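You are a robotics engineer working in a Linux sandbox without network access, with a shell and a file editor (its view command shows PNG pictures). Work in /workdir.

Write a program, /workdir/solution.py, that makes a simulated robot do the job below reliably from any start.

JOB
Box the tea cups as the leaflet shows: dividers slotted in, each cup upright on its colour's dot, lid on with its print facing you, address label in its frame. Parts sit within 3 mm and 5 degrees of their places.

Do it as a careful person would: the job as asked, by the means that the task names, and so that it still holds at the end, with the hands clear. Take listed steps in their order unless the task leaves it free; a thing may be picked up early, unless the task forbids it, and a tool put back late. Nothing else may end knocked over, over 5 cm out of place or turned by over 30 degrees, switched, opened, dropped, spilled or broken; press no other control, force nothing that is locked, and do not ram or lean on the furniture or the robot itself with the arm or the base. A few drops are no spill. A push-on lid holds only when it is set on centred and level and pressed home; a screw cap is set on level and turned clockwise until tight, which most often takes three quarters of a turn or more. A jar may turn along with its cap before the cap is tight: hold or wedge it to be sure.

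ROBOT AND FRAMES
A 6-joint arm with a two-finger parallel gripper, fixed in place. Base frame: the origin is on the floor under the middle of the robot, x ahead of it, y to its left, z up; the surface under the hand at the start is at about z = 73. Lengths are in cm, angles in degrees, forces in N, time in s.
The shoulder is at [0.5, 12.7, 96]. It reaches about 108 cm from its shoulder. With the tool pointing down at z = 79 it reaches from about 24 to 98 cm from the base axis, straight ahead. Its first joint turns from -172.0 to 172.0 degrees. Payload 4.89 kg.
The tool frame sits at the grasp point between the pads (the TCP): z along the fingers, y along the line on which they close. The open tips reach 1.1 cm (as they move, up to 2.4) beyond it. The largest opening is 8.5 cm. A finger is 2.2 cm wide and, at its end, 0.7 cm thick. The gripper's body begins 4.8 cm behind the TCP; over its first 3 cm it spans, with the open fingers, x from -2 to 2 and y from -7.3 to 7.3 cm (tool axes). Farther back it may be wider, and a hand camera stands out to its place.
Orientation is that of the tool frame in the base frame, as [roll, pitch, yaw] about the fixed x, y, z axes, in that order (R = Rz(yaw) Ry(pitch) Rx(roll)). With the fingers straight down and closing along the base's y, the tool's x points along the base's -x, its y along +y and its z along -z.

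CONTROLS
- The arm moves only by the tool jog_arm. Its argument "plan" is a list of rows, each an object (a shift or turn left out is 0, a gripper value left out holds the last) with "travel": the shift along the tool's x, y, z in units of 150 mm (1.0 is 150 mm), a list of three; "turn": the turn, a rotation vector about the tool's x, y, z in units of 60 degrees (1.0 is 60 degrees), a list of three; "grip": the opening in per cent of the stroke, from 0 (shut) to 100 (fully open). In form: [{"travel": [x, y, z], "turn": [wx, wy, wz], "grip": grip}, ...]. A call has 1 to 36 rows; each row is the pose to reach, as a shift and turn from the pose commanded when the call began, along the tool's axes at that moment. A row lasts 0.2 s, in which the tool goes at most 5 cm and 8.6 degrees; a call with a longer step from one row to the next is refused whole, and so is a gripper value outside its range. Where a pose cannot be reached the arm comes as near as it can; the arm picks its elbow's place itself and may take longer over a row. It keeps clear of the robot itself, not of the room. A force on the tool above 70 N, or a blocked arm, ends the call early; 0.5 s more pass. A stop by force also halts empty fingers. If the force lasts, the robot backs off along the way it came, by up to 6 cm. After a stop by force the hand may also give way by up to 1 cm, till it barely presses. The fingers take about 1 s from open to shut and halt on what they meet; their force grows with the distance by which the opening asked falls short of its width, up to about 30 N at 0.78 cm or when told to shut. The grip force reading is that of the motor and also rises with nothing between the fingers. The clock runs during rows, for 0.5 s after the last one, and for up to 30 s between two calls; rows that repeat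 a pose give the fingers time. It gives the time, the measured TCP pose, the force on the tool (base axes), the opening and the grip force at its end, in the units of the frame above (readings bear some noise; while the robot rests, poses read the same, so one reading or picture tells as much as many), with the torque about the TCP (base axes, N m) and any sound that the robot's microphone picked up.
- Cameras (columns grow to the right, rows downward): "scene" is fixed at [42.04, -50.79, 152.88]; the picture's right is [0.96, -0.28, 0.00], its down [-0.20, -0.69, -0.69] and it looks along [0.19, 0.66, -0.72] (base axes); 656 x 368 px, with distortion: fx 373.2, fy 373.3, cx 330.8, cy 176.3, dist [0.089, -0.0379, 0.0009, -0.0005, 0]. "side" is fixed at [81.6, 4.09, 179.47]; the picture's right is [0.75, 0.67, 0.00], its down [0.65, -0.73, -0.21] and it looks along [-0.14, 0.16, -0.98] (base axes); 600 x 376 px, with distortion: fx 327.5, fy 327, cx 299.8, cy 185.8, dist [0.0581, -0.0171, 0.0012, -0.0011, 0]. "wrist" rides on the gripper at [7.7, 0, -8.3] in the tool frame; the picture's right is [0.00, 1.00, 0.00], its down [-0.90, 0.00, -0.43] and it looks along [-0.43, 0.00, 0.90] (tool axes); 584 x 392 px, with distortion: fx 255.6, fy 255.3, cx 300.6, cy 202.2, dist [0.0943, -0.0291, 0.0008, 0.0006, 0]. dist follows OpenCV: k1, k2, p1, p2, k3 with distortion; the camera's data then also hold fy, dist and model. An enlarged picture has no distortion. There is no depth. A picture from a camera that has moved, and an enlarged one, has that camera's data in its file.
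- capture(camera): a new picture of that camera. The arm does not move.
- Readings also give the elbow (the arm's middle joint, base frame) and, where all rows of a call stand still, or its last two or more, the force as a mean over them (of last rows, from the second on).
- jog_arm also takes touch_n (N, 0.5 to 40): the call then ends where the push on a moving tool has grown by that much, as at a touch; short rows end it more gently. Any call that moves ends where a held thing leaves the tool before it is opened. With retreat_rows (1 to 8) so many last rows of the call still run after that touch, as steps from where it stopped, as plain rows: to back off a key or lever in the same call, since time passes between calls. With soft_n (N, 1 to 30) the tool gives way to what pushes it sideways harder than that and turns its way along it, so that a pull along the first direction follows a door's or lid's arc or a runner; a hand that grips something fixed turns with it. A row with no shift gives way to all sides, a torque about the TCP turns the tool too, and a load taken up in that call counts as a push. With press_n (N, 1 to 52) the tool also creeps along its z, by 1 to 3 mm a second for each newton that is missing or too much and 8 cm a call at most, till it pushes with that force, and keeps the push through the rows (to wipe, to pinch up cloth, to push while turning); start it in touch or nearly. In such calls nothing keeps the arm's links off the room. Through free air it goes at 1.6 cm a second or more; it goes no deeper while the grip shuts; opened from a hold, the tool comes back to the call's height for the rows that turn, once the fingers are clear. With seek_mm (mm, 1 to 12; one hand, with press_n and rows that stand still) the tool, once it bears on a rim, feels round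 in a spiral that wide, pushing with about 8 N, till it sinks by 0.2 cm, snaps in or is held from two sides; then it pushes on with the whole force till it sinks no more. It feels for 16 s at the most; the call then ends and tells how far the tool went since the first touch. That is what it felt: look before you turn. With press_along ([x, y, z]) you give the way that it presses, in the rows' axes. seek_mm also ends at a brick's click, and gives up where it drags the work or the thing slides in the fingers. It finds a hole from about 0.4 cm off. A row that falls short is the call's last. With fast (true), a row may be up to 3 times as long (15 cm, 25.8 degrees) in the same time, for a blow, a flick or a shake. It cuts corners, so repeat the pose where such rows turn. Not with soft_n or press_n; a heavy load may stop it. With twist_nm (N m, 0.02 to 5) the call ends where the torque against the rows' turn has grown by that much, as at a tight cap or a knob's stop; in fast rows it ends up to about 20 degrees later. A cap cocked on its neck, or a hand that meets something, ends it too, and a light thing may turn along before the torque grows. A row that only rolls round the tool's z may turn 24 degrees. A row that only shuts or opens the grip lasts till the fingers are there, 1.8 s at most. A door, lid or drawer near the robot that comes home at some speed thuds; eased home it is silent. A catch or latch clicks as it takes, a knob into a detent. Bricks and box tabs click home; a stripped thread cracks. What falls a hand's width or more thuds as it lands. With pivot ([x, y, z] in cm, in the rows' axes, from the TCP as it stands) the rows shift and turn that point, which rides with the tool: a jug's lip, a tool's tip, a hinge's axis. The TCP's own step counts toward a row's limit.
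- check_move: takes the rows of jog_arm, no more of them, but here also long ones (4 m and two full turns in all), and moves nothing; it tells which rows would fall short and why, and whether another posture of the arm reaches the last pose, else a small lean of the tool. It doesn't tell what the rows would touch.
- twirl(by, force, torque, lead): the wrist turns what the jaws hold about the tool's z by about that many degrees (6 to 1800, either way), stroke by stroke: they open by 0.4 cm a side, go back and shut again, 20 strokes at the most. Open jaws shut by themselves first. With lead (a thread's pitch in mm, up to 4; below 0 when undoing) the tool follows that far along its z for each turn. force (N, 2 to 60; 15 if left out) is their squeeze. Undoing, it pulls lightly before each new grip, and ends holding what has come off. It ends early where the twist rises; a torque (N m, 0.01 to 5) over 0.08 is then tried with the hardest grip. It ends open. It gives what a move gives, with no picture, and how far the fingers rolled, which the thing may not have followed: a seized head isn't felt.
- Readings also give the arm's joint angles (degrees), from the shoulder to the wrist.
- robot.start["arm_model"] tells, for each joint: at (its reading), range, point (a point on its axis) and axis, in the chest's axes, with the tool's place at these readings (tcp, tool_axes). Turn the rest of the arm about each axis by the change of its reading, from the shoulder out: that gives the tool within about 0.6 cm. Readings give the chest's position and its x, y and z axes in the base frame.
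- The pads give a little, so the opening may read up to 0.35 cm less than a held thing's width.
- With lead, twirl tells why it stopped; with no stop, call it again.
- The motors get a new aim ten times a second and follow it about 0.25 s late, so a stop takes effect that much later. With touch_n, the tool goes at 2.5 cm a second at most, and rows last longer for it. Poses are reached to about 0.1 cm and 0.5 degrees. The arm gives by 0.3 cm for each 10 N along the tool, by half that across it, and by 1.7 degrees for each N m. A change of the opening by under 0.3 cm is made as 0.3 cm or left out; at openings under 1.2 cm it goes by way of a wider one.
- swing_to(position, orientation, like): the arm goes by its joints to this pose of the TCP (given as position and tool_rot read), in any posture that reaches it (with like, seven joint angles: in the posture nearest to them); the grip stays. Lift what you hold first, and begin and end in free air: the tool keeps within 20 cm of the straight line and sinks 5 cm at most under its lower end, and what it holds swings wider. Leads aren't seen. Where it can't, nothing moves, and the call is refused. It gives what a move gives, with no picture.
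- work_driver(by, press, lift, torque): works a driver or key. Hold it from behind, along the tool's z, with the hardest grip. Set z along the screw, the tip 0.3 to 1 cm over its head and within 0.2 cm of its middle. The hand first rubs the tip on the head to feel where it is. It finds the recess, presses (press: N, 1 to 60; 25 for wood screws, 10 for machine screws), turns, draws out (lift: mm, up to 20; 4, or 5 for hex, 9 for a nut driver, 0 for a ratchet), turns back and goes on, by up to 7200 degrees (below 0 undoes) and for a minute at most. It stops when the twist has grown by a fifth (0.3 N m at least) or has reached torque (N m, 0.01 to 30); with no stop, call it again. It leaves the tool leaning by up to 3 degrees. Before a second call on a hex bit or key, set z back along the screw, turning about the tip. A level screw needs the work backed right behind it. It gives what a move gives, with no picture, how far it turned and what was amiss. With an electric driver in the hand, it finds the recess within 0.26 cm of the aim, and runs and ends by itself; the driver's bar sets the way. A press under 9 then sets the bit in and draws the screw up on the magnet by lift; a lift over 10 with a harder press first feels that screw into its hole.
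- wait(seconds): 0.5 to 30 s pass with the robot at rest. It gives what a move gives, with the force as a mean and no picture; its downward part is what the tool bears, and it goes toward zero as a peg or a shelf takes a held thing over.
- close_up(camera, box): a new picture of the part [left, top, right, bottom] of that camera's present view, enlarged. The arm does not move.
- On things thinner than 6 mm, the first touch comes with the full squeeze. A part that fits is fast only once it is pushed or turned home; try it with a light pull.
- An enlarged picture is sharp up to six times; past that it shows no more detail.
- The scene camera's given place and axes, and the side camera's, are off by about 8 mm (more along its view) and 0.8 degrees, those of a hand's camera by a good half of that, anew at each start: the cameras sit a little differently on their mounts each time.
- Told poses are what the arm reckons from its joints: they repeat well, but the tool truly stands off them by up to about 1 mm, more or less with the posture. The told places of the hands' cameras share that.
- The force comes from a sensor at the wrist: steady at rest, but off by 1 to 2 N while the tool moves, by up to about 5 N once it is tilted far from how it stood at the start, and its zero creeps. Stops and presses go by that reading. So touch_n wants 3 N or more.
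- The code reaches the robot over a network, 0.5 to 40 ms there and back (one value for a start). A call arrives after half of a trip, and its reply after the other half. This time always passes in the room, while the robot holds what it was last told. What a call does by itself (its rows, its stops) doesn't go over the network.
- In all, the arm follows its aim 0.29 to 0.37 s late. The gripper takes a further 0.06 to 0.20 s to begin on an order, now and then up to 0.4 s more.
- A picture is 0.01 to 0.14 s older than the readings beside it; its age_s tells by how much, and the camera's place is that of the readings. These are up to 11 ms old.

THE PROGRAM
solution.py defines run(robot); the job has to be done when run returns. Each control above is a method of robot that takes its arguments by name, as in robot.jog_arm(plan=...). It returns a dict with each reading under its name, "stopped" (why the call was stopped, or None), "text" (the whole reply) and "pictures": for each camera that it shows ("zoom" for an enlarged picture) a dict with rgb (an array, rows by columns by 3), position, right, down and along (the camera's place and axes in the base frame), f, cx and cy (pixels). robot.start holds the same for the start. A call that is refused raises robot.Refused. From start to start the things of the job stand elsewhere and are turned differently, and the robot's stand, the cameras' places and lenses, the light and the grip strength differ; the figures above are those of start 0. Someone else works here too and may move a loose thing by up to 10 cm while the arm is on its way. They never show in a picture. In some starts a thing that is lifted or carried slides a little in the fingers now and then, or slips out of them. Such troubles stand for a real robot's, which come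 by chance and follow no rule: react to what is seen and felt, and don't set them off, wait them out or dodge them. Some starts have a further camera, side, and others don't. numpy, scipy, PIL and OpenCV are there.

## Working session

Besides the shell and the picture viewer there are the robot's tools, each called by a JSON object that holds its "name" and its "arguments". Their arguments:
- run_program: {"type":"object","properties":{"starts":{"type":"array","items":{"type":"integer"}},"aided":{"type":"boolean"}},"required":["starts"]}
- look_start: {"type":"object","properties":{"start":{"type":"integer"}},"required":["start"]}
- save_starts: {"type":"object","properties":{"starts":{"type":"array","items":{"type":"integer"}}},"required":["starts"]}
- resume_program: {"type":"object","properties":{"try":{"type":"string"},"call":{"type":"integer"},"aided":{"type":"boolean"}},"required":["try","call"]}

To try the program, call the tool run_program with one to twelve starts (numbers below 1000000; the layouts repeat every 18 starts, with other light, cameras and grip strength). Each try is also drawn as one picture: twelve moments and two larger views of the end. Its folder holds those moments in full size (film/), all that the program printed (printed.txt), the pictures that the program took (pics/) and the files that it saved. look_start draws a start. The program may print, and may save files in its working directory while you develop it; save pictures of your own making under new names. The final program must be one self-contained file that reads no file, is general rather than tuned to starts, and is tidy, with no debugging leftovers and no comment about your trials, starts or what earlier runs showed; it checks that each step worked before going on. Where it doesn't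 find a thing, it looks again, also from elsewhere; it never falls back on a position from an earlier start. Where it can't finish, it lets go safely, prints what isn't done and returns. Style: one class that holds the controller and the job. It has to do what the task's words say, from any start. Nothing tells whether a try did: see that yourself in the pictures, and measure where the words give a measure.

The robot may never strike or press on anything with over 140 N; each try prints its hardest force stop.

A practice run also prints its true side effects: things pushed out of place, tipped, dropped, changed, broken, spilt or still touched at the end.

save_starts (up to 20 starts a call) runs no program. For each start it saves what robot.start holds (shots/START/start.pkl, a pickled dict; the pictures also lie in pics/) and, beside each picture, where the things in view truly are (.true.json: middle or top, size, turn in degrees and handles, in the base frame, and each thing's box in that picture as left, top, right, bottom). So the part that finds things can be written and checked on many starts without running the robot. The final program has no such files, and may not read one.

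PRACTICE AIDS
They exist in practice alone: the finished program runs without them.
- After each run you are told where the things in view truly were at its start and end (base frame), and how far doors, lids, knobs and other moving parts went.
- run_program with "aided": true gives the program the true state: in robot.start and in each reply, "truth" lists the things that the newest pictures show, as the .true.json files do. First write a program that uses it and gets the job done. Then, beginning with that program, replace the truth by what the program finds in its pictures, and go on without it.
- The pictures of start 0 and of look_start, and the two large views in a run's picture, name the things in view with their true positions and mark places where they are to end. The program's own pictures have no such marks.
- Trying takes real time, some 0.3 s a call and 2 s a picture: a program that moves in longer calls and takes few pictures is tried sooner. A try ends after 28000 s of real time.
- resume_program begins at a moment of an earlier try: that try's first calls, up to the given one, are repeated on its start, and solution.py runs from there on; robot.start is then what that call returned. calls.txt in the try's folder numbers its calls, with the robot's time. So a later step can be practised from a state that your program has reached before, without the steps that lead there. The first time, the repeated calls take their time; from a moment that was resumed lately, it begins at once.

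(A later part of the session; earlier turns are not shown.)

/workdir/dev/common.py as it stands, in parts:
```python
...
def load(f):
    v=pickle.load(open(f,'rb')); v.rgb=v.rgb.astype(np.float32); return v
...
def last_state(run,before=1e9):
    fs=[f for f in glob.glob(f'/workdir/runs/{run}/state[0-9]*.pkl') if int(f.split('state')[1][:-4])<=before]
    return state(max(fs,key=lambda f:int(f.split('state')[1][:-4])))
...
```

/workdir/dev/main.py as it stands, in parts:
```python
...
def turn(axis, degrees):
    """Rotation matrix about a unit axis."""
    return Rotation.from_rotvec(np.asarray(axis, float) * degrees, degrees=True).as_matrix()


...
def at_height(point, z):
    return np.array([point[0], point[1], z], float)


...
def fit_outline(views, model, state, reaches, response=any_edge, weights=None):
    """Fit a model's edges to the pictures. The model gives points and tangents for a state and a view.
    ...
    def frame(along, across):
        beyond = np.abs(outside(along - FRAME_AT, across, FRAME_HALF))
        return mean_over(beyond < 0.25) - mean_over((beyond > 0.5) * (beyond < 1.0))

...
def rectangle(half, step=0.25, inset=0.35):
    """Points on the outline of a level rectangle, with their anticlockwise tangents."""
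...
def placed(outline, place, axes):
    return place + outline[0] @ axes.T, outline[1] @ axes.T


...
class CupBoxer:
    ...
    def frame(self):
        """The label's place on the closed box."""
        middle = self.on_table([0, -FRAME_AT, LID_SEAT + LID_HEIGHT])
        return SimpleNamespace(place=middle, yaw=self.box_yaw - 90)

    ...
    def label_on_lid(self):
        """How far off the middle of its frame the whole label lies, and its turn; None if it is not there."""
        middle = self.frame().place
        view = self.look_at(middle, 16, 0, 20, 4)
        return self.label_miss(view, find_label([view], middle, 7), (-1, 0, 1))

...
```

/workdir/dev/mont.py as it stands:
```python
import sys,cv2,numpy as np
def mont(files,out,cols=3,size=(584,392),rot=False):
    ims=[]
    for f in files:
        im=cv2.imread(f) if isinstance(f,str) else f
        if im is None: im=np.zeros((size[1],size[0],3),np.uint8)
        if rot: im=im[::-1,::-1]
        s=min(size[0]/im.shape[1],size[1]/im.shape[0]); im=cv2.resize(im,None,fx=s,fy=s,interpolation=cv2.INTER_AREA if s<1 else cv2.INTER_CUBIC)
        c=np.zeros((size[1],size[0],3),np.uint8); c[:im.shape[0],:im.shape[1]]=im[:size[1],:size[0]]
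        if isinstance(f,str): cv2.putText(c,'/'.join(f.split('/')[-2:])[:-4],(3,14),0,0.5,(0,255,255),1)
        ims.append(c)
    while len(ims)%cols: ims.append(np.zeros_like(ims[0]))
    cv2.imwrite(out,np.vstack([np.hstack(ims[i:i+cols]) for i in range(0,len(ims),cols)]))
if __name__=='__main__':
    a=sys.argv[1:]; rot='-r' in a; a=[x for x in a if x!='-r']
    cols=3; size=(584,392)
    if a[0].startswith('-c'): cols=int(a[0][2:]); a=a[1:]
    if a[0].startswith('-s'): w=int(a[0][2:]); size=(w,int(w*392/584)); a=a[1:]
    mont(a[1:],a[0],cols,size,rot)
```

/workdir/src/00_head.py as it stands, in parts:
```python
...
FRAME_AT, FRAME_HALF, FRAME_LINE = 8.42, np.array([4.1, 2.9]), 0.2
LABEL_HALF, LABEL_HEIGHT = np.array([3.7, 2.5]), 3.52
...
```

```bash
cd /workdir && cat src/30_job.py
```

```text
    # ---------------------------------------------------------------- the table

    def on_table(self, point):
        """A place given along the box's axes from its middle, with its height over the table."""
        return self.in_box(point) - Z * FLOOR

    def beyond_box(self, points):
        local = (np.asarray(points) - self.box) @ self.box_axes
        return outside(local[..., 0], local[..., 1], BOX_HALF)

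    def survey(self, wide=False):
        """Look over the table round the box and note where the parts are."""
        xs, ys = ((-22, -3, 16), np.linspace(-40, 40, 5)) if wide else ((-14, 10), np.linspace(-30, 30, 4))
        views = [self.look_at(self.on_table([x, y, 5]), 44 if wide else 38, 0, 8, 8)
                 for row, x in enumerate(xs) for y in ys[::(-1) ** row]]
        half = np.array([40, 56] if wide else [31, 46])
        self.cups = self.upright_cups(views, self.on_table([-2, 0, 0]), half)
        self.dividers = self.standing_dividers(views)
        self.lid = self.lid_in(views, self.on_table([-2, 0, 0]), half + 4)
        label = find_label(views, self.on_table([-4, 0, LABEL_HEIGHT]), half - 2)
        self.label = label if label.score > 0.7 else None
        if self.leaflet is None:
            leaflet = find_leaflet(views, self.on_table([17, 0, 0.5]), (11, 50))
            self.leaflet = leaflet if leaflet.score > 0.4 else None
        self.note_fallen_cups(views, self.on_table([-2, 0, 0]), half)

    def note_fixtures(self):
        """The racks under the dividers, and the stretch of table that the box and the cups show to be there."""
        self.racks = [(at_height(divider.place, self.table + RACK_HEIGHT), divider.yaw, (0.2 * divider.length + 2, 1.2))
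                      for divider in self.dividers]
        places = (np.array([self.box] + [thing.place for thing in self.cups + self.dividers]) - self.box) @ self.box_axes
        self.ground = places.min(0) + 2, places.max(0) - 2

    def clearance(self, points, but=None):
        """For each point, about how far it is from the nearest thing on the table."""
        blocks = [(self.on_table([0, 0, WALL]), self.box_yaw, BOX_HALF + 0.8)] + self.racks
        if self.lid:
            blocks += [(self.lid.place, self.lid.yaw, LID_HALF),
                       (self.lid.place + Z * HANDLE_HEIGHT, self.lid.yaw, HANDLE_HALF)]
        if self.label:
            blocks.append((self.label.place, self.label.yaw, LABEL_HALF + 1))
        gaps = []
        for top, yaw, half in blocks:
            local = (points - top) @ turn(Z, yaw)
            gaps.append(np.maximum(outside(local[..., 0], local[..., 1], half), local[..., 2]))
        for cup in self.cups:
            if cup is not but:
                offset = points - cup_middle(cup)
                gaps.append(outside(offset @ cup.axis, np.linalg.norm(np.cross(offset, cup.axis), axis=-1),
                                    (CUP_HEIGHT / 2, CUP_RADIUS)))
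        if self.leaflet:
            beside = np.abs((points - self.leaflet.place) @ turn(Z, self.leaflet.yaw) @ Y) - LEAFLET_WIDTH / 2
            gaps.append(np.maximum(beside, self.over_leaflet(points)) - 0.4)
        return np.min(gaps, axis=0)

    def room(self, place, axes, opening, but=None):
        """The least gap round the hand and wrist on the way straight down to a pose."""
        rises = np.arange(0, 10, 3)[:, None, None] * Z
        hand, joints = place + hand_points(opening) @ axes.T, self.posture(place, axes).joints
        return min(min(self.clearance(points + rises, but).min(), points[:, 2].min() - self.table) - radius
                   for points, radius in ((hand, 0.0), (joints, 6.5)))

    def room_to_work(self, place, axes, opening, but=None):
        """The same gap, if the arm reaches the pose and can lift from it."""
        reached = self.reaches(place, axes) and self.reaches(place + Z * 4.5, axes, 0.1)
        return self.room(place, axes, opening, but) if reached else -np.inf

    # ---------------------------------------------------------------- the dividers

    def standing_dividers(self, views):
        centre, half = self.on_table([-4, 0, RACK_TOP]), (26, 42)
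        found = [d for d in find_dividers(views, centre, half, LONG) if d.score > 0.55 and self.beyond_box(d.place) > 0][:1]
        for divider in find_dividers(views, centre, half, SHORT):
            if divider.score > 0.45 and self.beyond_box(divider.place) > 0 and all(
                    flat(divider.place - other.place) > (LONG / 2 if other.length == LONG else 2) for other in found):
                found.append(divider)
        return found

    def slot_divider(self, length, top, yaw):
        """Fetch a divider and slide it into the grooves; its top edge is to end at top, along the yaw."""
        divider = next((divider for divider in self.dividers if divider.length == length), None)
        if divider is None:
            raise Trouble("no divider was found")
        self.dividers = [other for other in self.dividers if other is not divider]
        grip = np.array([0.0 if length == LONG else 2.2, 0.0, 1.7 - tip_reach(DIVIDER_THICKNESS)])
        sides = [side for side in wrap(divider.yaw + np.array([0, 180]))
                 if abs(self.posture(divider.place, facing(side)).roll) < ROLL_LIMIT - 8]
        divider.yaw = max(sides, key=lambda side: self.posture(divider.place + facing(side) @ grip, facing(side)).spare
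                          - 0.01 * abs(side - yaw))
        divider = measure_divider(self.look_at(divider.place, 13 + 0.44 * length, divider.yaw, 8, -3), divider)
        if divider is None:
            raise Trouble("a divider is not where it was seen")
        axes = facing(divider.yaw)
        place = divider.place + axes @ grip
        self.travel(place + Z * 3, axes, 12, 1.8)
        self.grip(place, DIVIDER_THICKNESS, "a divider")
        axes = facing(yaw)
        place = top + axes @ grip
        self.travel(place + Z * (DIVIDER_HEIGHT + 1.5), axes, 13.5)
        self.slide_in(place, axes, DIVIDER_HEIGHT - 1.3)
        self.release()

    def divider_is_home(self, length, top, yaw):
        """Push on both halves of the divider and feel whether its top edge is level with the walls."""
        return all(abs(self.push_down(top + turn(Z, yaw) @ X * side * 0.28 * length, 8)) < 0.25 for side in (1, -1))

    # ---------------------------------------------------------------- the cups

    def upright_cups(self, views, centre, half):
        """The cups that stand on the table round the centre, and in the box."""
        cups = [cup for cup in find_cups(views, at_height(centre, self.table + CUP_HEIGHT), half)
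                if self.beyond_box(cup.place) > 0]
        if self.beyond_box(centre) < np.min(half):
            cups += [cup for cup in find_cups(views, self.in_box(Z * CUP_HEIGHT), BOX_HALF + 3)
                     if self.beyond_box(cup.place) < 0 and cup.share > 0.5]
        return cups

    def note_fallen_cups(self, views, centre, half):
        """While cups are missing from the list, add those that lie on their sides on the table or on the box."""
        for rise, half in ((0, half), (WALL, BOX_HALF + 4), (FLOOR + CUP_HEIGHT, BOX_HALF + 4)):
            if len(self.cups) < len(CELLS):
                for place, yaw, _ in find_fallen_cups(views, centre + Z * (rise + CUP_RADIUS), half):
                    if len(self.cups) < len(CELLS) and self.clearance(place - Z * 0.5) > 1.2:
                        self.cups += filter(None, [fit_fallen_cup(views, place, yaw)])

    def measure_fallen_cup(self, cup):
        """The lying cup, seen closely from three sides."""
        middle = cup_middle(cup)
        views = [self.look_at(middle, 24, yaw, 10, 10) for yaw in (-50, 0, 50)]
        self.cups = [other for other in self.cups if other is not cup]
        seen = fit_fallen_cup(views, middle, heading(cup.axis))
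        if not seen or seen.colour != cup.colour:
            raise Trouble(f"a fallen {cup.colour} cup is not where it was seen")
        self.cups.append(seen)
        return seen

    def cup_near(self, place, distance):
        return min((cup for cup in self.cups if flat(cup.place - place) < distance), default=None,
                   key=lambda cup: flat(cup.place - place))

    def note_cups(self, view, near):
        """Bring the list of cups up to date with a picture; returns the cup that stands near a place, if any."""
        found = [cup for cup in self.upright_cups([view], near, 13)
                 if flat(cup.place - near) < 2.4 or not self.cup_near(cup.place, 2.4)]
        self.cups = found + [cup for cup in self.cups if flat(cup.place - near) > 2.4]
        return self.cup_near(near, 2.4)

    @staticmethod
    def cup_grip(cup, axes):
        """Where the TCP goes to take the cup."""
        depth = 0.9 + 1.1 * np.linalg.norm(np.cross(axes[:, 2], cup.axis))
        return cup.place - cup.axis * depth - axes[:, 2] * (tip_reach(2 * CUP_RADIUS) - 1.0)

    def cup_play(self, cup):
        """How much wider than the cup the jaws are to stand round it."""
        return 0.75 if self.beyond_box(cup.place) < 0 else 1.8

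    def plan_cup_grip(self, cup):
        """The tool axes, as nearly along the cup as may be, that reach it with room round the hand."""
        def cost(axes):
            slant = angle_between(-axes[:, 2], cup.axis)
            return (slant > 2) + slant / 45 + 4 * abs(axes[2, 1]) + abs(abs(heading(-axes[:, 0])) - 45) / 400

        if upright(cup):
            yaws, leans = np.arange(-175, 180, 5), (0, 12, -12, 24, -24)
        else:
            yaws, leans = heading(cup.axis) + np.array([0, 180]), range(-24, 25, 4)
        best = (-2.0, None)
        for axes in sorted((facing(*angles) for angles in product(yaws, range(-65, 66, 5), leans)), key=cost):
            if 7.5 - cost(axes) < best[0]:
                break
            room = self.room_to_work(self.cup_grip(cup, axes), axes, 2 * CUP_RADIUS + self.cup_play(cup), cup)
            best = max(best, (12 * min(room, 0.5) + min(room, 1.5) - cost(axes), axes), key=lambda pair: pair[0])
        if best[1] is None:
            raise Trouble(f"there is no room to take a {cup.colour} cup")
        return best[1]

    def take_cup(self, cup):
        """Grip the cup, with fresh looks at it on the way. Returns the cup as it sits between the pads."""
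        standing, colour = upright(cup), cup.colour
        if not standing:
            cup = self.measure_fallen_cup(cup)
        axes = self.plan_cup_grip(cup)
        for rise, height in ((9, 15), (4.5, 0)):
            self.travel(self.cup_grip(cup, axes) + Z * rise, axes, height, 2 * CUP_RADIUS + self.cup_play(cup))
            if standing:
                cup = self.note_cups(self.look(), cup.place)
            if cup is None or cup.colour != colour:
                raise Trouble(f"a {colour} cup is not where it was seen")
        place = self.cup_grip(cup, axes)
        self.move(place + Z * 3.5)
        self.grip(place, 2 * CUP_RADIUS - 0.1, f"a {colour} cup", round(3 * abs(axes[2, 1]), 1))
        self.cups = [other for other in self.cups if other is not cup]
        squared = rotation_onto(cup.axis, cup.axis - axes[:, 1] * (axes[:, 1] @ cup.axis))
        pinch = axes[:, 2] * (tip_reach(2 * CUP_RADIUS) - 1.0)
        rim = self.aim + pinch + squared @ (cup.place - place - pinch)
        return SimpleNamespace(place=rim, axis=squared @ cup.axis, colour=colour)

    def put_cup(self, cup, rim, rotation):
        """Carry the held cup over, turned by the rotation, and set it down with its rim's middle at this place."""
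        place, axes = rim + rotation @ (self.aim - cup.place), rotation @ self.aim_axes
        cup = SimpleNamespace(place=rim, axis=rotation @ cup.axis, colour=cup.colour)
        height = FLOOR + 2 * CUP_HEIGHT + 1.6 + place[2] - rim[2]
        self.travel(at_height(place, self.table + height), axes, height)
        if self.lower(place - Z * 0.3, step=0.5) > 1.6:
            raise Trouble(f"a {cup.colour} cup did not go down")
        self.release(self.cup_play(cup))
        self.cups.append(cup)

    def free_spots(self, near):
        """Places on clear table where the upright hand reaches, the best first."""
        low, high = self.ground
        spots = self.on_table(level_grid(at_height((low + high) / 2, 0), (high - low)[:2] / 2, 1.5).reshape(-1, 3))
        gaps = self.clearance(spots + Z * 1.5) - CUP_RADIUS
        order = np.argsort(flat(spots - near) / 30 - np.minimum(gaps, 3.5))
        return [spots[k] for k in order if gaps[k] > 1 and self.reaches(spots[k] + Z * 7, facing(), 3)]

    def set_cup_aside(self, cup):
        """Stand the held cup on clear table; if the hand is too slanted for that, lay it with its mouth to the robot."""
        spots = self.free_spots(cup.place)[:120:3]
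        for righting, middle, yaws in (
                (rotation_onto(cup.axis, Z), CUP_HEIGHT / 2, (0, 30, -30, 60, -60, 90, -90, 135, -135, 180)),
                (turn(Z, 180 - heading(cup.axis)), CUP_RADIUS, (0, 25, -25, 50, -50))):
            best = (0.3, None, None)
            for spot, yaw in product(spots, yaws):
                rotation = turn(Z, yaw) @ righting
                rim = spot + Z * middle + rotation @ cup.axis * CUP_HEIGHT / 2
                room = self.room_to_work(rim + rotation @ (self.aim - cup.place), rotation @ self.aim_axes, STROKE - 2)
                best = max(best, (min(room, 1.5) - abs(yaw) / 500, rim, rotation), key=lambda entry: entry[0])
                if best[0] > 1.2:
                    break
            if best[1] is not None:
                self.put_cup(cup, *best[1:])
                return
        raise Trouble(f"there is no room to set a {cup.colour} cup down")

    def loose_cup(self, colour):
        """The cup of this colour to pack next."""
        packed = [self.cup_near(self.in_box(CELLS[cell]), 2) for cell, dot in enumerate(self.dot_colours) if dot == colour]
        cups = [cup for cup in self.cups if cup.colour == colour and all(cup is not other for other in packed)]
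        if not cups:
            raise Trouble(f"no {colour} cup was found")
        return min(cups, key=lambda cup: (not upright(cup), flat(cup.place - self.arm.shoulder)))

    def pack_cup(self, cell):
        """Bring a cup to the cell; one that the upright hand can't take is first set down where it can."""
        colour, rim = self.dot_colours[cell], self.in_box(CELLS[cell] + Z * CUP_HEIGHT)
        for _ in range(5):
            on_box = next((cup for cup in self.cups if not upright(cup) and self.beyond_box(cup_middle(cup)) < 1), None)
            cup = self.take_cup(on_box or self.cup_near(rim, 2) or self.loose_cup(colour))
            if cup.colour == colour and cup.axis[2] > 0.99 and self.aim_axes[2, 2] < -0.999:
                yaw = heading(-self.aim_axes[:, 0]) - self.box_yaw
                self.put_cup(cup, rim, turn(Z, np.copysign(45, yaw) - yaw))
                return
            self.set_cup_aside(cup)

    def cup_is_home(self, cell):
        """Look whether a cup of the dot's colour stands upright on it."""
        rim = self.in_box(CELLS[cell] + Z * CUP_HEIGHT)
        if np.linalg.norm(self.aim - rim - Z * 5) > 1.5:
            self.travel(rim + Z * 5, facing(self.box_yaw), 16)
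        self.set_jaws(STROKE)
        cup = self.note_cups(self.look(), rim)
        return bool(cup) and cup.colour == self.dot_colours[cell] and flat(cup.place - rim) < 0.22

    # ---------------------------------------------------------------- the lid

    def lid_in(self, views, centre, half):
        """The lid, lying on the table or on something."""
        for rise in (0, 2, 4.5, 7.5):
            lid = find_lid(views, at_height(centre, self.table + LID_HEIGHT + rise), half)
            if lid.score > 1.0:
                lid.axes = turn(Z, lid.yaw)
                return lid
        return None

    def measure_lid(self, near):
        """Look closely at the lid whose top is near this place."""
        views = [self.look_at(near, 26, 0, 12, 8)]
        self.lid = self.lid_in(views, near, 24)
        if self.lid:
            frame = self.lid.place + self.lid.axes @ X * FRAME_AT
            views += [self.look_at(frame + Y * y, 19, 0, 18, 4) for y in (-6, 6)]
            self.lid = fit_lid(views, self.lid, (1.2, 0.6, 0.3, 0.15))
        return self.lid

    def close_lid(self):
        lid = self.lid and self.measure_lid(self.lid.place)
        if not lid:
            raise Trouble("the lid was not found")
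        hold = Z * (HANDLE_HEIGHT + tip_reach(2 * HANDLE_HALF[1]) - 2.0)
        self.travel(lid.place + lid.axes @ (hold + Z * 4), lid.axes @ facing(180), lid.place[2] - self.table + 9, 4.5)
        lid = fit_lid([self.look()], lid, (0.6, 0.3, 0.15))
        if not lid:
            raise Trouble("the lid is not where it was seen")
        self.grip(lid.place + lid.axes @ hold, 2 * HANDLE_HALF[1], "the lid")
        seat, seat_axes = self.on_table([0, 0, LID_SEAT + LID_HEIGHT]), turn(Z, self.box_yaw - 90)
        place, axes = seat + hold, seat_axes @ facing(180)
        self.travel(place + Z * 8.2, axes, max(place[2] + 8.2, self.aim[2] + 3) - self.table)
        at, turned = self.pose()
        lid = fit_lid([self.look()], SimpleNamespace(place=at - hold, axes=turned @ facing(180).T), (1.2, 0.6, 0.3, 0.15))
        if not lid:
            raise Trouble("the lid has shifted in the fingers")
        rotation = seat_axes @ lid.axes.T
        place, axes = seat + rotation @ (at - lid.place), rotation @ turned
        self.home_in(place + Z * 8, axes)
        if self.lower(place + Z * (WALL - LID_SEAT + 1.0)) > 0.3:
            raise Trouble("the lid does not pass the cups")
        self.slide_in(place, axes, WALL - LID_SEAT - 1.3)
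        self.lower(self.aim - Z * 3.5, 15, 0.3)
        self.release(3)
        self.lid = SimpleNamespace(place=seat, axes=seat_axes, yaw=self.box_yaw - 90)

    def lid_is_home(self):
        """Look whether the lid sits on the box the right way round, and push both its ends home."""
        seat = self.on_table([0, 0, LID_SEAT + LID_HEIGHT])
        lid = self.measure_lid(seat)
        if not lid or flat(lid.place - seat) > 0.5 or abs(wrap(lid.yaw - self.box_yaw + 90)) > 3:
            return False
        heights = [self.push_down(seat + self.box_axes @ Y * y, 12) for y in (FRAME_AT, -FRAME_AT)]
        return max(np.abs(heights)) < 0.25

    # ---------------------------------------------------------------- the label

    def take_label(self):
        """Pinch the end of the label that stands out over its block."""
        label = self.label
        if label:
            view = self.look_at(label.place, 17, 0, 20, 4)
            label = fit_label(view, find_label([view], label.place, 12), (-1, 0))
        if not label:
            raise Trouble("the label was not found")
        axes = pinching(label.yaw, 45)
        place = label.place + turn(Z, label.yaw) @ [1.8 - LABEL_HALF[0], 0, 0.7] - axes[:, 2] * tip_reach(0)
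        self.travel(place - axes[:, 2] * 3, axes, 20, 5.0)
        self.move(place, step=0.7)
        self.set_jaws(0)
        self.move(place + Z * 5)

    def frame(self):
        """The label's place on the closed box."""
        middle = self.on_table([0, -FRAME_AT, LID_SEAT + LID_HEIGHT])
        return SimpleNamespace(place=middle, yaw=self.box_yaw - 90)

    def label_miss(self, view, guess, thirds):
        """How far the label lies off the middle of the frame in a picture, and its turn; None if either is not seen."""
        frame = fit_level([view], rectangle(FRAME_HALF), self.frame(), (0.5, 0.25, 0.12), gold_line)
        label = fit_label(view, guess, thirds)
        return (label.place - frame.place, wrap(label.yaw - frame.yaw)) if label and frame.share > 0.4 else None

    def lay_label(self, force):
        """Let the label down into the frame, far end first; set it right, press its fold on and peel the finger off."""
        goal = self.frame()
        path = label_path(goal.place, goal.yaw)
        self.travel(path[0][0] + Z * 0.6, path[0][1], 22)
        for _ in range(8):
            self.go(path)
            miss = self.label_miss(self.look(), self.frame(), (1,))
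            if miss and flat(miss[0]) < 0.12 and abs(miss[1]) < 1.5:
                break
            self.go(path[::-1])
            if not miss:
                raise Trouble("the label is not in the fingers")
            goal = SimpleNamespace(place=goal.place - 0.9 * miss[0], yaw=goal.yaw - miss[1])
            path = label_path(goal.place, goal.yaw)
        else:
            self.go(path)
        self.lower(self.aim + turn(Z, goal.yaw) @ [-0.3, 0, -2.2], force, 0.1)
        place, axes = self.aim, self.aim_axes
        self.follow([(place - axes[:, 1] * shift, axes) for shift in (0, 0.2, 0.45, 0.7, 0.7, 0.7)], 1.4, free=False)
        self.move(self.aim - axes[:, 2] * 2.8, step=0.15)
        self.move(self.aim + Z * 3)

    def stick_label(self):
        """Fetch the label and lay it in its frame, again and more firmly while it stays on the finger."""
        self.take_label()
        for force in (4, 7, 10):
            self.lay_label(force)
            if self.label_on_lid():
                return
            self.set_jaws(0)

    def label_on_lid(self):
        """How far off the middle of its frame the whole label lies, and its turn; None if it is not there."""
        middle = self.frame().place
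        view = self.look_at(middle, 16, 0, 20, 4)
        return self.label_miss(view, find_label([view], middle, 7), (-1, 0, 1))

    def label_lies_right(self):
        miss = self.label_on_lid()
        return bool(miss) and flat(miss[0]) < 0.3 and abs(miss[1]) < 5

    def label_is_home(self):
        """Look whether the label lies in its frame, press it on all over and look again."""
        if not self.label_lies_right():
            return False
        for third in (-1, 0, 1):
            for side in (-1, 1):
                self.push_down(self.frame().place + self.box_axes @ [1.2 * side, third * LABEL_THIRD, 0], 10)
        return self.label_lies_right()

    # ---------------------------------------------------------------- the job

    def steps(self):
        """The leaflet's steps, each a list of parts with how the part is put in and how that is checked."""
        def part(name, put, check, *arguments):
            return SimpleNamespace(name=name, put=partial(put, *arguments), check=partial(check, *arguments), tries=0)

        def divider(name, length, y, yaw):
            top = self.on_table([0, y, FLOOR + DIVIDER_HEIGHT])
            return part(name, self.slot_divider, self.divider_is_home, length, top, self.box_yaw + yaw)

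        cups = [part(f"cup {cell + 1} ({colour})", self.pack_cup, self.cup_is_home, cell)
                for cell, colour in enumerate(self.dot_colours)]
        return [[divider("the long divider", LONG, 0, 90)],
                [divider(f"short divider {k + 1}", SHORT, (k - 1.5) * PITCH, 0) for k in range(4)],
                cups[:5], cups[5:],
                [part("the lid", self.close_lid, self.lid_is_home)],
                [part("the label", self.stick_label, self.label_is_home)]]

    def complete(self, parts):
        """Put in the parts of one step and strike them off. One that fails its check gets another turn at the end."""
        while parts:
            part = parts[0]
            trouble = Trouble(f"{part.name} does not sit in its place")
            try:
                part.put()
            except Trouble as raised:
                trouble = raised
                self.stand_clear()
            with suppress(Trouble):
                if part.check():
                    parts.pop(0)
                    continue
            part.tries += 1
            if part.tries == TRIES:
                raise trouble
            parts.append(parts.pop(0))
            self.survey(wide=part.tries % 2 == 0)

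    def work(self):
        steps = []
        try:
            self.find_box()
            self.survey()
            self.note_fixtures()
            steps = self.steps()
            for parts in steps:
                self.complete(parts)
            print("Done: the cups are boxed, the lid is on and the label is in its frame.")
        except (Trouble, self.robot.Refused) as trouble:
            left = ", ".join(part.name for parts in steps for part in parts)
            print(f"Stopped: {trouble}. Not done: {left or 'the dividers, the cups, the lid, the label'}.")
        with suppress(self.robot.Refused):
            self.stand_clear()


def run(robot):
    CupBoxer(robot).work()
```

```bash
cd /workdir && cat dev/log.py dev/full.py dev/l1.py dev/util.py dev/common.py dev/pk.py dev/build.sh; cat dev/hooks.py; ls runs | tail -30
```

```text
# ---- debug harness
import pickle, sys, traceback
_n=[0]; _log=open('log.txt','w')
def _f(x):
    if isinstance(x,np.ndarray): return str(np.round(x,2).tolist()) if x.size<=4 else ('R%s'%np.round(Rotation.from_matrix(x).as_euler('xyz',degrees=True)).tolist() if x.shape==(3,3) else 'arr')
    if isinstance(x,(float,np.floating)): return '%.2f'%x
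    if isinstance(x,SimpleNamespace): return 'view' if hasattr(x,'rgb') else '{'+' '.join(k+'='+_f(v) for k,v in vars(x).items())+'}'
    if isinstance(x,(list,tuple)): return '['+' '.join(map(_f,x))+']'
    if callable(x): return 'fn'
    return str(x)
def L(*a): print(*a,file=_log,flush=True)
class _Counting:
    def __init__(s,r,n0=0): s.r=r; s.start=r.start; s.Refused=r.Refused; s.n=n0
    def __getattr__(s,k):
        f=getattr(s.r,k)
        def g(**kw):
            out=f(**kw); s.n+=1
            if k=='jog_arm':
                L('    #%d'%s.n,'t',out['t'],len(kw['plan']),{a:b for a,b in kw.items() if a!='plan'} or '',out['position'],out['tool_rot'],'F',out.get('mean force',out['ft_force']),'M',out['moment'],'o',out['opening'],out['finger_force'],(out['stopped'] or '')[:110],*[l for l in out['text'].split('\n') if any(w in l for w in ('sound','heard','short','thud','click'))])
            return out
        return g
def _wrap(name,save=False):
    f=getattr(CupBoxer,name)
    def g(s,*a,**k):
        L('>',name,*map(_f,a),'#%d'%s.robot.n)
        if save: pickle.dump({k:v for k,v in vars(s).items() if k not in ('robot','views')},open('state%d.pkl'%s.robot.n,'wb'))
        try: out=f(s,*a,**k)
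        except Trouble as e:
            L('!!',name,e)
            if not getattr(e,'told',0): print('!!',name,'#%d'%s.robot.n,str(e)[:150]); e.told=1
            raise
        if name.endswith('is_home') and not out: print('!! not home',name,'#%d'%s.robot.n)
        if out is not None and name not in('survey',): L('<',name,_f(out))
        if name=='survey': [L('   <',_f(x)) for x in s.cups+s.dividers+[s.lid,s.label,s.leaflet]]
        if name=='find_box': L('<',_f(s.box),_f(s.box_yaw),s.mount.round(2),s.balance.round(2),s.dot_colours)
        return out
    setattr(CupBoxer,name,g)
def _wrapf(name):
    f=globals()[name]
    def g(*a,**k):
        out=f(*a,**k); L('  =',name,_f(out)); return out
    globals()[name]=g
_look=CupBoxer.look
def look(s,*a,**k):
    v=_look(s,*a,**k); who=sys._getframe(1); 
    while who.f_code.co_name in ('look_at','<listcomp>','g'): who=who.f_back
    who=who.f_code.co_name; L('  look',who,'#%d'%s.robot.n)
    if who not in ('calibrate','find_box'):
        w=SimpleNamespace(**vars(v)); w.rgb=np.clip(v.rgb,0,255).astype(np.uint8); w.tool=s.pose(); n='v%03d_%s'%(s.robot.n,who)
        pickle.dump(w,open(n+'.pkl','wb'))
    return v
CupBoxer.look=look
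exec(open('/workdir/dev/hooks.py').read())
_run=run
def run(robot): _run(_Counting(robot))
def run(robot):
    cases=[('033_start24',400),('033_start28',353),('022_start0',413)]
    def tm(c): return [float(l.split()[1]) for l in open('/workdir/runs/%s/calls.txt'%c[0]) if l.startswith('%d '%c[1])][0]
    run_,n=min(cases,key=lambda c:abs(tm(c)-robot.start['t']))
    j=restore(_Counting(robot,n),'/workdir/runs/%s/state%d.pkl'%(run_,n)); j.label.place[2]=j.table+LABEL_HEIGHT
    j.stick_label(); print(j.label_is_home())
    print(*[l[:60] for l in open('log.txt').read().split('\n') if l.startswith(('< label_miss','< lower','!!','> lay'))],sep='|')

import pickle, os
def say(j,tag=''):
    r=j.reading
    print(tag,'t',r['t'],r['position'],r['tool_rot'],'F',r.get('mean force',r['ft_force']),'M',r['moment'],'o',r['opening'],r['finger_force'],r['stopped'],r.get('sound',''))
def keep(j,name='state.pkl'):
    pickle.dump(dict((k,v) for k,v in vars(j).items() if k not in('robot',)),open(name,'wb'))
def restore(robot,path):
    j=CupBoxer(robot); st=pickle.load(open(path,'rb')); st.pop('reading',None); a,b=st.pop('aim'),st.pop('aim_axes'); j.__dict__.update(st)
    if np.linalg.norm(a-j.aim)<0.2: j.aim,j.aim_axes=a,b
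    return j
def snap(j,name,cam='wrist'):
    p=j.robot.capture(camera=cam)['pictures'][cam]; cv2.imwrite(name+'.png',p['rgb'][...,::-1]); v=make_view(p,j.mount if cam=='wrist' else np.zeros(6)); pickle.dump(v,open(name+'.pkl','wb')); return v
def zoom(j,name,view,P,half,cam='wrist'):
    u,v=project(view,P); h=half/((P-view.place)@view.axes[:,2])*view.focal[0]; H,W=view.rgb.shape[:2]
    box=[int(max(0,u-h)),int(max(0,v-h*H/W)),int(min(W,u+h)),int(min(H,v+h*H/W))]
    p=j.robot.close_up(camera=cam,box=box)['pictures']['zoom']; cv2.imwrite(name+'.png',p['rgb'][...,::-1]); v=make_view(p,j.mount if cam=='wrist' else np.zeros(6)); pickle.dump(v,open(name+'.pkl','wb')); return v
def szoom(j,name,P,half,cam='scene'):
    return zoom(j,name,make_view(j.robot.start['pictures'][cam]) if 'pictures' in j.robot.start and cam in j.robot.start['pictures'] else make_view(j.robot.capture(camera=cam)['pictures'][cam]),np.array(P,float),half,cam)
def slant(az,elev,flip=False):
    az,e=np.radians([az,elev]); z=np.array([np.cos(az)*np.cos(e),np.sin(az)*np.cos(e),-np.sin(e)])
    y=np.array([np.cos(az)*np.sin(e),np.sin(az)*np.sin(e),np.cos(e)])*(-1 if flip else 1)
    return np.array([np.cross(y,z),y,z]).T
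class Eye:
    def __init__(s,j):
        s.j=j; s.sv=make_view(j.robot.capture(camera='scene')['pictures']['scene']); s.w=j.look()
    def wview(s):
        p,R=s.j.pose(); v=SimpleNamespace(**vars(s.w)); c,t=np.cos(np.radians(25.4)),np.sin(np.radians(25.4))
        v.place=p+R@CAMERA_AT; v.axes=R@np.array([[0,1,0],[-c,0,-t],[-t,0,c]]).T; return v
    def __call__(s,n,P,hw=6,hs=7,scene=True):
        P=np.array(P,float); say(s.j,n); zoom(s.j,n+'w',s.wview(),P,hw)
        if scene: zoom(s.j,n+'s',s.sv,P,hs,'scene')
from main import *
import pickle,glob,re,json
from mont import mont
def load(f):
    v=pickle.load(open(f,'rb')); v.rgb=v.rgb.astype(np.float32); return v
def bgr(a): return np.ascontiguousarray(np.clip(a,0,255).astype(np.uint8)[...,::-1])
def state(f):
    j=CupBoxer.__new__(CupBoxer); j.__dict__.update(pickle.load(open(f,'rb'))); return j
def surveys(run):
    txt=open(f'/workdir/runs/{run}/log.txt').read(); out=[]
    for l in txt.split('\n'):
        if l.startswith('> survey'): out.append([])
        m=re.match(r'  look survey #(\d+)',l)
        if m: out[-1].append(int(m[1]))
    return out
def last_state(run,before=1e9):
    fs=[f for f in glob.glob(f'/workdir/runs/{run}/state[0-9]*.pkl') if int(f.split('state')[1][:-4])<=before]
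    return state(max(fs,key=lambda f:int(f.split('state')[1][:-4])))
def views(run,ns,who='survey'): return [load(f'/workdir/runs/{run}/v{n:03d}_{who}.pkl') for n in ns]
import sys,pickle,cv2,numpy as np
sys.path.insert(0,'/workdir/dev')
from mont import mont
a=sys.argv[1:]; cols=3; size=(584,392)
if a[0].startswith('-c'): cols=int(a[0][2:]); a=a[1:]
if a[0].startswith('-s'): w=int(a[0][2:]); size=(w,int(w*392/584)); a=a[1:]
ims=[]
for f in a[1:]:
    v=pickle.load(open(f,'rb')); im=np.ascontiguousarray(np.clip(v.rgb,0,255).astype(np.uint8)[...,::-1])
    cv2.putText(im,f.split('/')[-1][:-4],(3,14),0,0.5,(0,255,255),1); ims.append(im)
mont(ims,a[0],cols,size)
#!/bin/bash
cat /workdir/src/*.py > /workdir/dev/main.py
cat /workdir/dev/main.py "$@" > /workdir/solution.py
python3 -m py_compile /workdir/solution.py
for _k in ('slot_divider','pack_cup','close_lid','stick_label'):
    if hasattr(CupBoxer,_k): _wrap(_k,True)
for _k in ('find_box','survey','take_cup','put_cup','plan_cup_grip','set_cup_aside','lower','measure_lid','take_label','stand_clear','note_cups','push_down','divider_is_home','cup_is_home','lid_is_home','label_is_home','slide_in','measure_fallen_cup','label_miss','lay_label'):
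    if hasattr(CupBoxer,_k): _wrap(_k)
for _k in ('measure_divider','fit_level','fit_lid','fit_fallen_cup','fit_label'):
    if _k in globals(): _wrapf(_k)
022_start11
022_start12
022_start15
022_start5
022_start6
023_start0
024_start15
025_start15
026_start0
027_start12
028_start4
029_start0
030_start12
031_start0
032_start12
033_start18
033_start19
033_start20
033_start21
033_start22
033_start23
033_start24
033_start25
033_start26
033_start27
033_start28
033_start29
034_start24
035_start24
036_start28
```

```bash
cd /workdir && tail -32 runs/035_start24/log.txt | cut -c1-220; ls runs/035_start24/*.pkl; python3 dev/pk.py -c2 -s584 v/m.png $(ls runs/035_start24/v*label_on_lid.pkl)
```

```text
< push_down -0.07
> push_down [66.29, 3.66, 81.09] 10 #424
    #425 t 822.2 4  [66.28, 3.76, 86.61] [-179.8, -0.3, -135.0] F [-0.3, -0.5, -0.3] M [0.08, -0.02, 0.03] o 0.0 25.0 
> lower [66.29, 3.66, 82.69] 10 0.30 #425
    #426 t 825.7 14 {'touch_n': 10} [66.36, 3.65, 83.4] [-179.9, -0.3, -135.0] F [-0.8, -0.9, 1.2] M [0.07, -0.07, 0.04] o 0.0 19.7 stopped in row 14: the force on the tool changed by as much as was asked; the commanded 
< lower 0.71
< push_down -0.09
> push_down [68.69, 3.66, 81.09] 10 #426
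    #427 t 826.9 3  [68.66, 3.7, 86.72] [180.0, 0.2, -135.0] F [-0.4, -0.7, 0.1] M [0.09, -0.04, 0.02] o 0.0 24.1 
> lower [68.69, 3.66, 82.69] 10 0.30 #427
    #428 t 830.4 14 {'touch_n': 10} [68.69, 3.72, 83.42] [180.0, 0.3, -135.0] F [-0.3, -0.8, 0.6] M [0.12, -0.08, 0.03] o 0.0 19.7 stopped in row 14: the force on the tool changed by as much as was asked; the commanded p
< lower 0.73
< push_down -0.07
> push_down [66.29, 6.13, 81.09] 10 #428
    #429 t 831.6 3  [66.3, 6.08, 86.63] [-179.8, -0.2, -135.0] F [-0.1, -0.6, -0.4] M [0.1, 0.01, 0.03] o 0.0 24.4 
> lower [66.29, 6.13, 82.69] 10 0.30 #429
    #430 t 835.0 14 {'touch_n': 10} [66.23, 6.13, 83.43] [-179.8, -0.2, -135.0] F [0.1, -0.5, 1.4] M [0.06, 0.05, 0.05] o 0.0 20.5 stopped in row 14: the force on the tool changed by as much as was asked; the commanded p
< lower 0.74
< push_down -0.06
> push_down [68.69, 6.13, 81.09] 10 #430
    #431 t 836.2 3  [68.76, 6.08, 86.65] [179.7, -0.3, -135.0] F [-0.5, -0.7, -0.3] M [0.08, -0.05, 0.03] o 0.0 24.0 
> lower [68.69, 6.13, 82.69] 10 0.30 #431
    #432 t 839.7 14 {'touch_n': 10} [68.75, 6.11, 83.41] [179.7, -0.2, -135.0] F [0.1, -0.5, 0.9] M [0.08, 0.04, 0.04] o 0.0 20.7 stopped in row 14: the force on the tool changed by as much as was asked; the commanded po
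< lower 0.72
< push_down -0.08
    #433 t 842.9 13  [71.43, 3.62, 86.63] [179.7, -19.8, 179.9] F [-0.1, -0.8, 0.7] M [0.11, -0.03, -0.01] o 8.48 0.2 
  look label_on_lid #434
> label_miss view {place=[67.49, 3.96, 81.09] yaw=272.00 score=1.04} [-1 0 1] #434
  = fit_level {place=[67.51, 3.79, 81.09] yaw=-89.97 share=0.58}
  = fit_level {place=[67.52, 3.79, 81.09] yaw=270.03 share=0.51}
  = fit_label None
< label_is_home False
runs/035_start24/state400.pkl
runs/035_start24/v402_take_label.pkl
runs/035_start24/v409_lay_label.pkl
runs/035_start24/v412_lay_label.pkl
runs/035_start24/v418_label_on_lid.pkl
runs/035_start24/v420_label_on_lid.pkl
runs/035_start24/v434_label_on_lid.pkl
```

View /workdir/v/m.png

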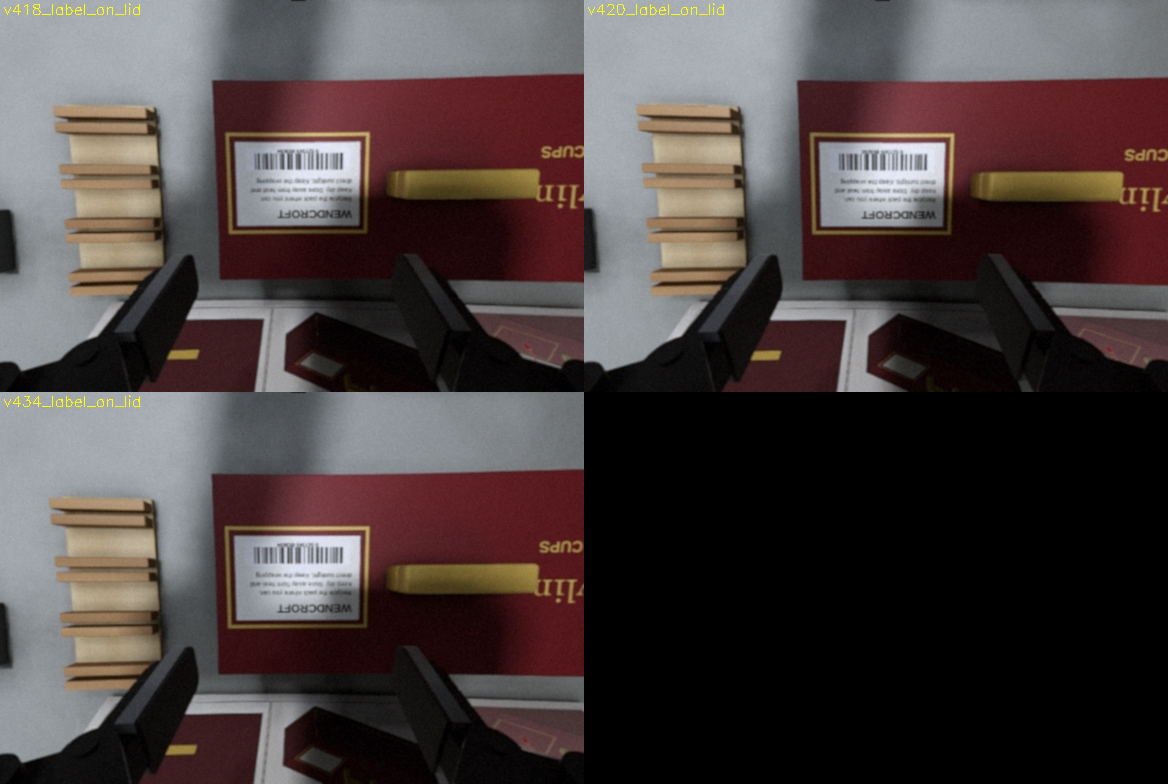

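```bash
cd /workdir && grep -E "fit_level|fit_label|label_miss|look" runs/035_start24/log.txt | cut -c1-160; grep -hE -A3 "look label_on_lid" runs/033_start*/log.txt runs/036*/log.txt | grep fit_level | sed 's/.*share=//' | tr -d '}' | paste - - | head -40
cat > dev/t1.py <<'E'
from common import *
import sys
for run in ['035_start24','036_start28']+['033_start%d'%k for k in (18,19,21,22,25,26,27,29)]:
    j=last_state(run)
    for f in sorted(glob.glob(f'/workdir/runs/{run}/v*label_on_lid.pkl')):
        v=load(f); fr=j.frame()
        out=[]
        for half,resp,reach in ((FRAME_HALF,gold_line,(0.5,0.25,0.12)),(LABEL_HALF,paper_edge,(0.3,0.12))):
            ol=rectangle(half,0.15,0.25)
            st,sh=fit_outline([v],lambda p,_:placed(ol,p[:3],turn(Z,p[3])),[*fr.place,fr.yaw],reach,resp,[0.05,0.05,0.02,0.005])
            st2,sh2=fit_outline([v],lambda p,_:placed(rectangle(half+p[3:5],0.15,0.25) if 0 else (ol[0]*np.append(1+p[3:5]/half,1),ol[1]),at_height(p,fr.place[2]),turn(Z,p[2])),[*fr.place[:2],fr.yaw,0,0],reach,resp,[0.05,0.05,0.005,0.02,0.02])
            out+=[(st[:3]-fr.place).round(2),round(sh,2),st2[3:].round(2),round(sh2,2)]
        print(run,f[-21:-17],*out)
E
cd dev && python3 t1.py
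```

```text
  look take_label #402
  = fit_level {place=[70.98, -23.12, 76.51] yaw=0.01 share=0.75}
  = fit_label {place=[70.98, -23.12, 76.51] yaw=0.01 share=0.75}
  look lay_label #409
> label_miss view {place=[67.49, 3.66, 81.09] yaw=-89.99} [1] #409
  = fit_level {place=[67.53, 3.76, 81.09] yaw=-90.02 share=0.91}
  = fit_level {place=[67.47, 3.88, 81.09] yaw=-89.91 share=1.00}
  = fit_label {place=[67.47, 3.88, 81.09] yaw=-89.91 share=1.00}
< label_miss [[-0.06, 0.11, 0.0] 0.11]
  look lay_label #412
> label_miss view {place=[67.49, 3.66, 81.09] yaw=-89.99} [1] #412
  = fit_level {place=[67.46, 3.79, 81.09] yaw=-90.15 share=0.98}
  = fit_level {place=[67.48, 3.78, 81.09] yaw=-90.02 share=1.00}
  = fit_label {place=[67.48, 3.78, 81.09] yaw=-90.02 share=1.00}
< label_miss [[0.02, -0.01, 0.0] 0.14]
  look label_on_lid #418
> label_miss view {place=[67.64, 3.96, 81.09] yaw=272.00 score=1.07} [-1 0 1] #418
  = fit_level {place=[67.49, 3.8, 81.09] yaw=-89.95 share=0.92}
  = fit_level {place=[67.51, 3.79, 81.09] yaw=269.88 share=0.70}
  = fit_label {place=[67.51, 3.79, 81.09] yaw=269.88 share=0.70}
< label_miss [[0.02, -0.01, 0.0] -0.18]
  look label_on_lid #420
> label_miss view {place=[67.64, 3.96, 81.09] yaw=272.00 score=1.08} [-1 0 1] #420
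  = fit_level {place=[67.49, 3.81, 81.09] yaw=-89.98 share=0.98}
  = fit_level {place=[67.51, 3.8, 81.09] yaw=269.99 share=0.72}
  = fit_label {place=[67.51, 3.8, 81.09] yaw=269.99 share=0.72}
< label_miss [[0.02, -0.01, 0.0] -0.03]
  look label_on_lid #434
> label_miss view {place=[67.49, 3.96, 81.09] yaw=272.00 score=1.04} [-1 0 1] #434
  = fit_level {place=[67.51, 3.79, 81.09] yaw=-89.97 share=0.58}
  = fit_level {place=[67.52, 3.79, 81.09] yaw=270.03 share=0.51}
  = fit_label None
1.00	1.00
1.00	1.00
1.00	1.00
0.57	1.00
0.68	1.00
0.50	1.00
0.53	1.00
0.50	1.00
0.85	1.00
1.00	1.00
1.00	1.00
0.83	1.00
0.74	0.34
0.91	0.24
0.89	0.30
0.85	0.31
0.94	0.25
0.70	0.26
0.61	0.28
0.89	0.29
0.59	0.28
0.82	0.26
0.77	0.29
0.79	1.00
0.93	1.00
1.00	1.00
0.86	0.23
1.00	1.00
0.56	0.82
1.00	1.00
1.00	1.00
1.00	1.00
1.00	1.00
0.63	0.31
0.84	0.40
1.00	0.34
1.00	0.43
1.00	0.22
0.91	0.35
1.00	0.37
035_start24 v418 [0.   0.16 0.12] 1.0 [0.03 0.03] 1.0 [0.03 0.16 0.17] 1.0 [0.04 0.03] 1.0
035_start24 v420 [0.   0.16 0.12] 1.0 [0.03 0.02] 1.0 [0.03 0.17 0.17] 1.0 [0.04 0.03] 1.0
035_start24 v434 [0.03 0.15 0.15] 1.0 [0.03 0.03] 1.0 [0.06 0.16 0.21] 1.0 [0.04 0.04] 1.0
036_start28 v374 [-0.05  0.12  0.13] 1.0 [0.03 0.03] 1.0 [0.02 0.05 0.06] 1.0 [0.01 0.01] 1.0
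036_start28 v376 [-0.02  0.11  0.14] 1.0 [0.03 0.03] 1.0 [0.04 0.04 0.08] 1.0 [0.02 0.02] 1.0
036_start28 v390 [-0.    0.1   0.12] 1.0 [0.03 0.03] 1.0 [0.07 0.03 0.07] 1.0 [0.01 0.01] 1.0
033_start18 v427 [0.08 0.14 0.1 ] 1.0 [0.02 0.02] 1.0 [0.09 0.12 0.07] 1.0 [0.01 0.01] 1.0
033_start18 v429 [0.09 0.14 0.1 ] 1.0 [0.02 0.02] 1.0 [0.1  0.12 0.1 ] 1.0 [0.02 0.02] 1.0
033_start18 v443 [0.1  0.12 0.09] 1.0 [0.02 0.02] 1.0 [0.11 0.1  0.07] 1.0 [0.01 0.01] 1.0
033_start19 v345 [0.11 0.06 0.16] 1.0 [0.03 0.03] 1.0 [0.09 0.16 0.11] 1.0 [0.02 0.02] 1.0
033_start19 v347 [0.1  0.06 0.16] 1.0 [0.04 0.03] 1.0 [0.08 0.15 0.11] 1.0 [0.02 0.02] 1.0
033_start19 v361 [0.13 0.03 0.19] 1.0 [0.04 0.04] 1.0 [0.11 0.13 0.12] 1.0 [0.03 0.02] 1.0
033_start21 v355 [0.08 0.12 0.15] 1.0 [0.03 0.03] 1.0 [0.06 0.07 0.11] 1.0 [0.02 0.02] 1.0
033_start21 v357 [0.08 0.12 0.16] 1.0 [0.03 0.03] 1.0 [0.06 0.07 0.11] 1.0 [0.02 0.02] 1.0
033_start21 v371 [0.13 0.08 0.13] 1.0 [0.03 0.03] 1.0 [0.11 0.03 0.11] 1.0 [0.02 0.02] 1.0
033_start22 v492 [0.14 0.05 0.09] 1.0 [0.02 0.02] 1.0 [0.18 0.11 0.04] 1.0 [0.   0.01] 1.0
033_start22 v494 [0.14 0.05 0.11] 1.0 [0.02 0.02] 1.0 [0.19 0.11 0.05] 1.0 [0.   0.02] 1.0
033_start22 v508 [0.14 0.06 0.13] 1.0 [0.03 0.02] 1.0 [0.17 0.11 0.07] 1.0 [0.01 0.02] 1.0
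033_start25 v309 [0.1  0.09 0.14] 1.0 [0.03 0.03] 1.0 [0.1  0.05 0.11] 1.0 [0.02 0.02] 1.0
033_start25 v311 [0.1  0.09 0.13] 1.0 [0.03 0.03] 1.0 [0.1  0.05 0.12] 1.0 [0.02 0.03] 1.0
033_start25 v325 [0.12 0.09 0.12] 1.0 [0.03 0.03] 1.0 [0.13 0.05 0.08] 1.0 [0.02 0.02] 1.0
033_start26 v341 [0.1  0.01 0.1 ] 0.88 [0.02 0.02] 0.88 [-0.1   0.03  0.73] 0.59 [0.18 0.17] 0.73
033_start26 v357 [0.01 0.14 0.1 ] 1.0 [0.02 0.02] 1.0 [-0.03  0.1   0.1 ] 1.0 [0.02 0.02] 1.0
033_start26 v359 [-0.01  0.16  0.15] 1.0 [0.03 0.04] 1.0 [-0.05  0.11  0.15] 1.0 [0.03 0.03] 1.0
033_start26 v373 [0.01 0.12 0.07] 1.0 [0.01 0.02] 1.0 [-0.03  0.08  0.06] 1.0 [0.01 0.02] 1.0
033_start27 v493 [0.01 0.14 0.11] 1.0 [0.02 0.02] 1.0 [0.02 0.01 0.1 ] 1.0 [0.02 0.02] 1.0
033_start27 v495 [0.01 0.13 0.11] 1.0 [0.02 0.02] 1.0 [0.02 0.01 0.09] 1.0 [0.02 0.02] 1.0
033_start27 v509 [0.02 0.1  0.12] 1.0 [0.03 0.02] 1.0 [ 0.04 -0.02  0.1 ] 1.0 [0.02 0.02] 1.0
033_start29 v338 [-0.    0.14  0.13] 1.0 [0.04 0.03] 1.0 [-0.02 -0.02  0.09] 1.0 [0.02 0.02] 1.0
033_start29 v340 [0.01 0.13 0.15] 1.0 [0.04 0.03] 1.0 [-0.01 -0.02  0.1 ] 1.0 [0.02 0.02] 1.0
033_start29 v354 [0.05 0.12 0.11] 1.0 [0.03 0.02] 1.0 [ 0.03 -0.04  0.08] 1.0 [0.02 0.02] 1.0
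```

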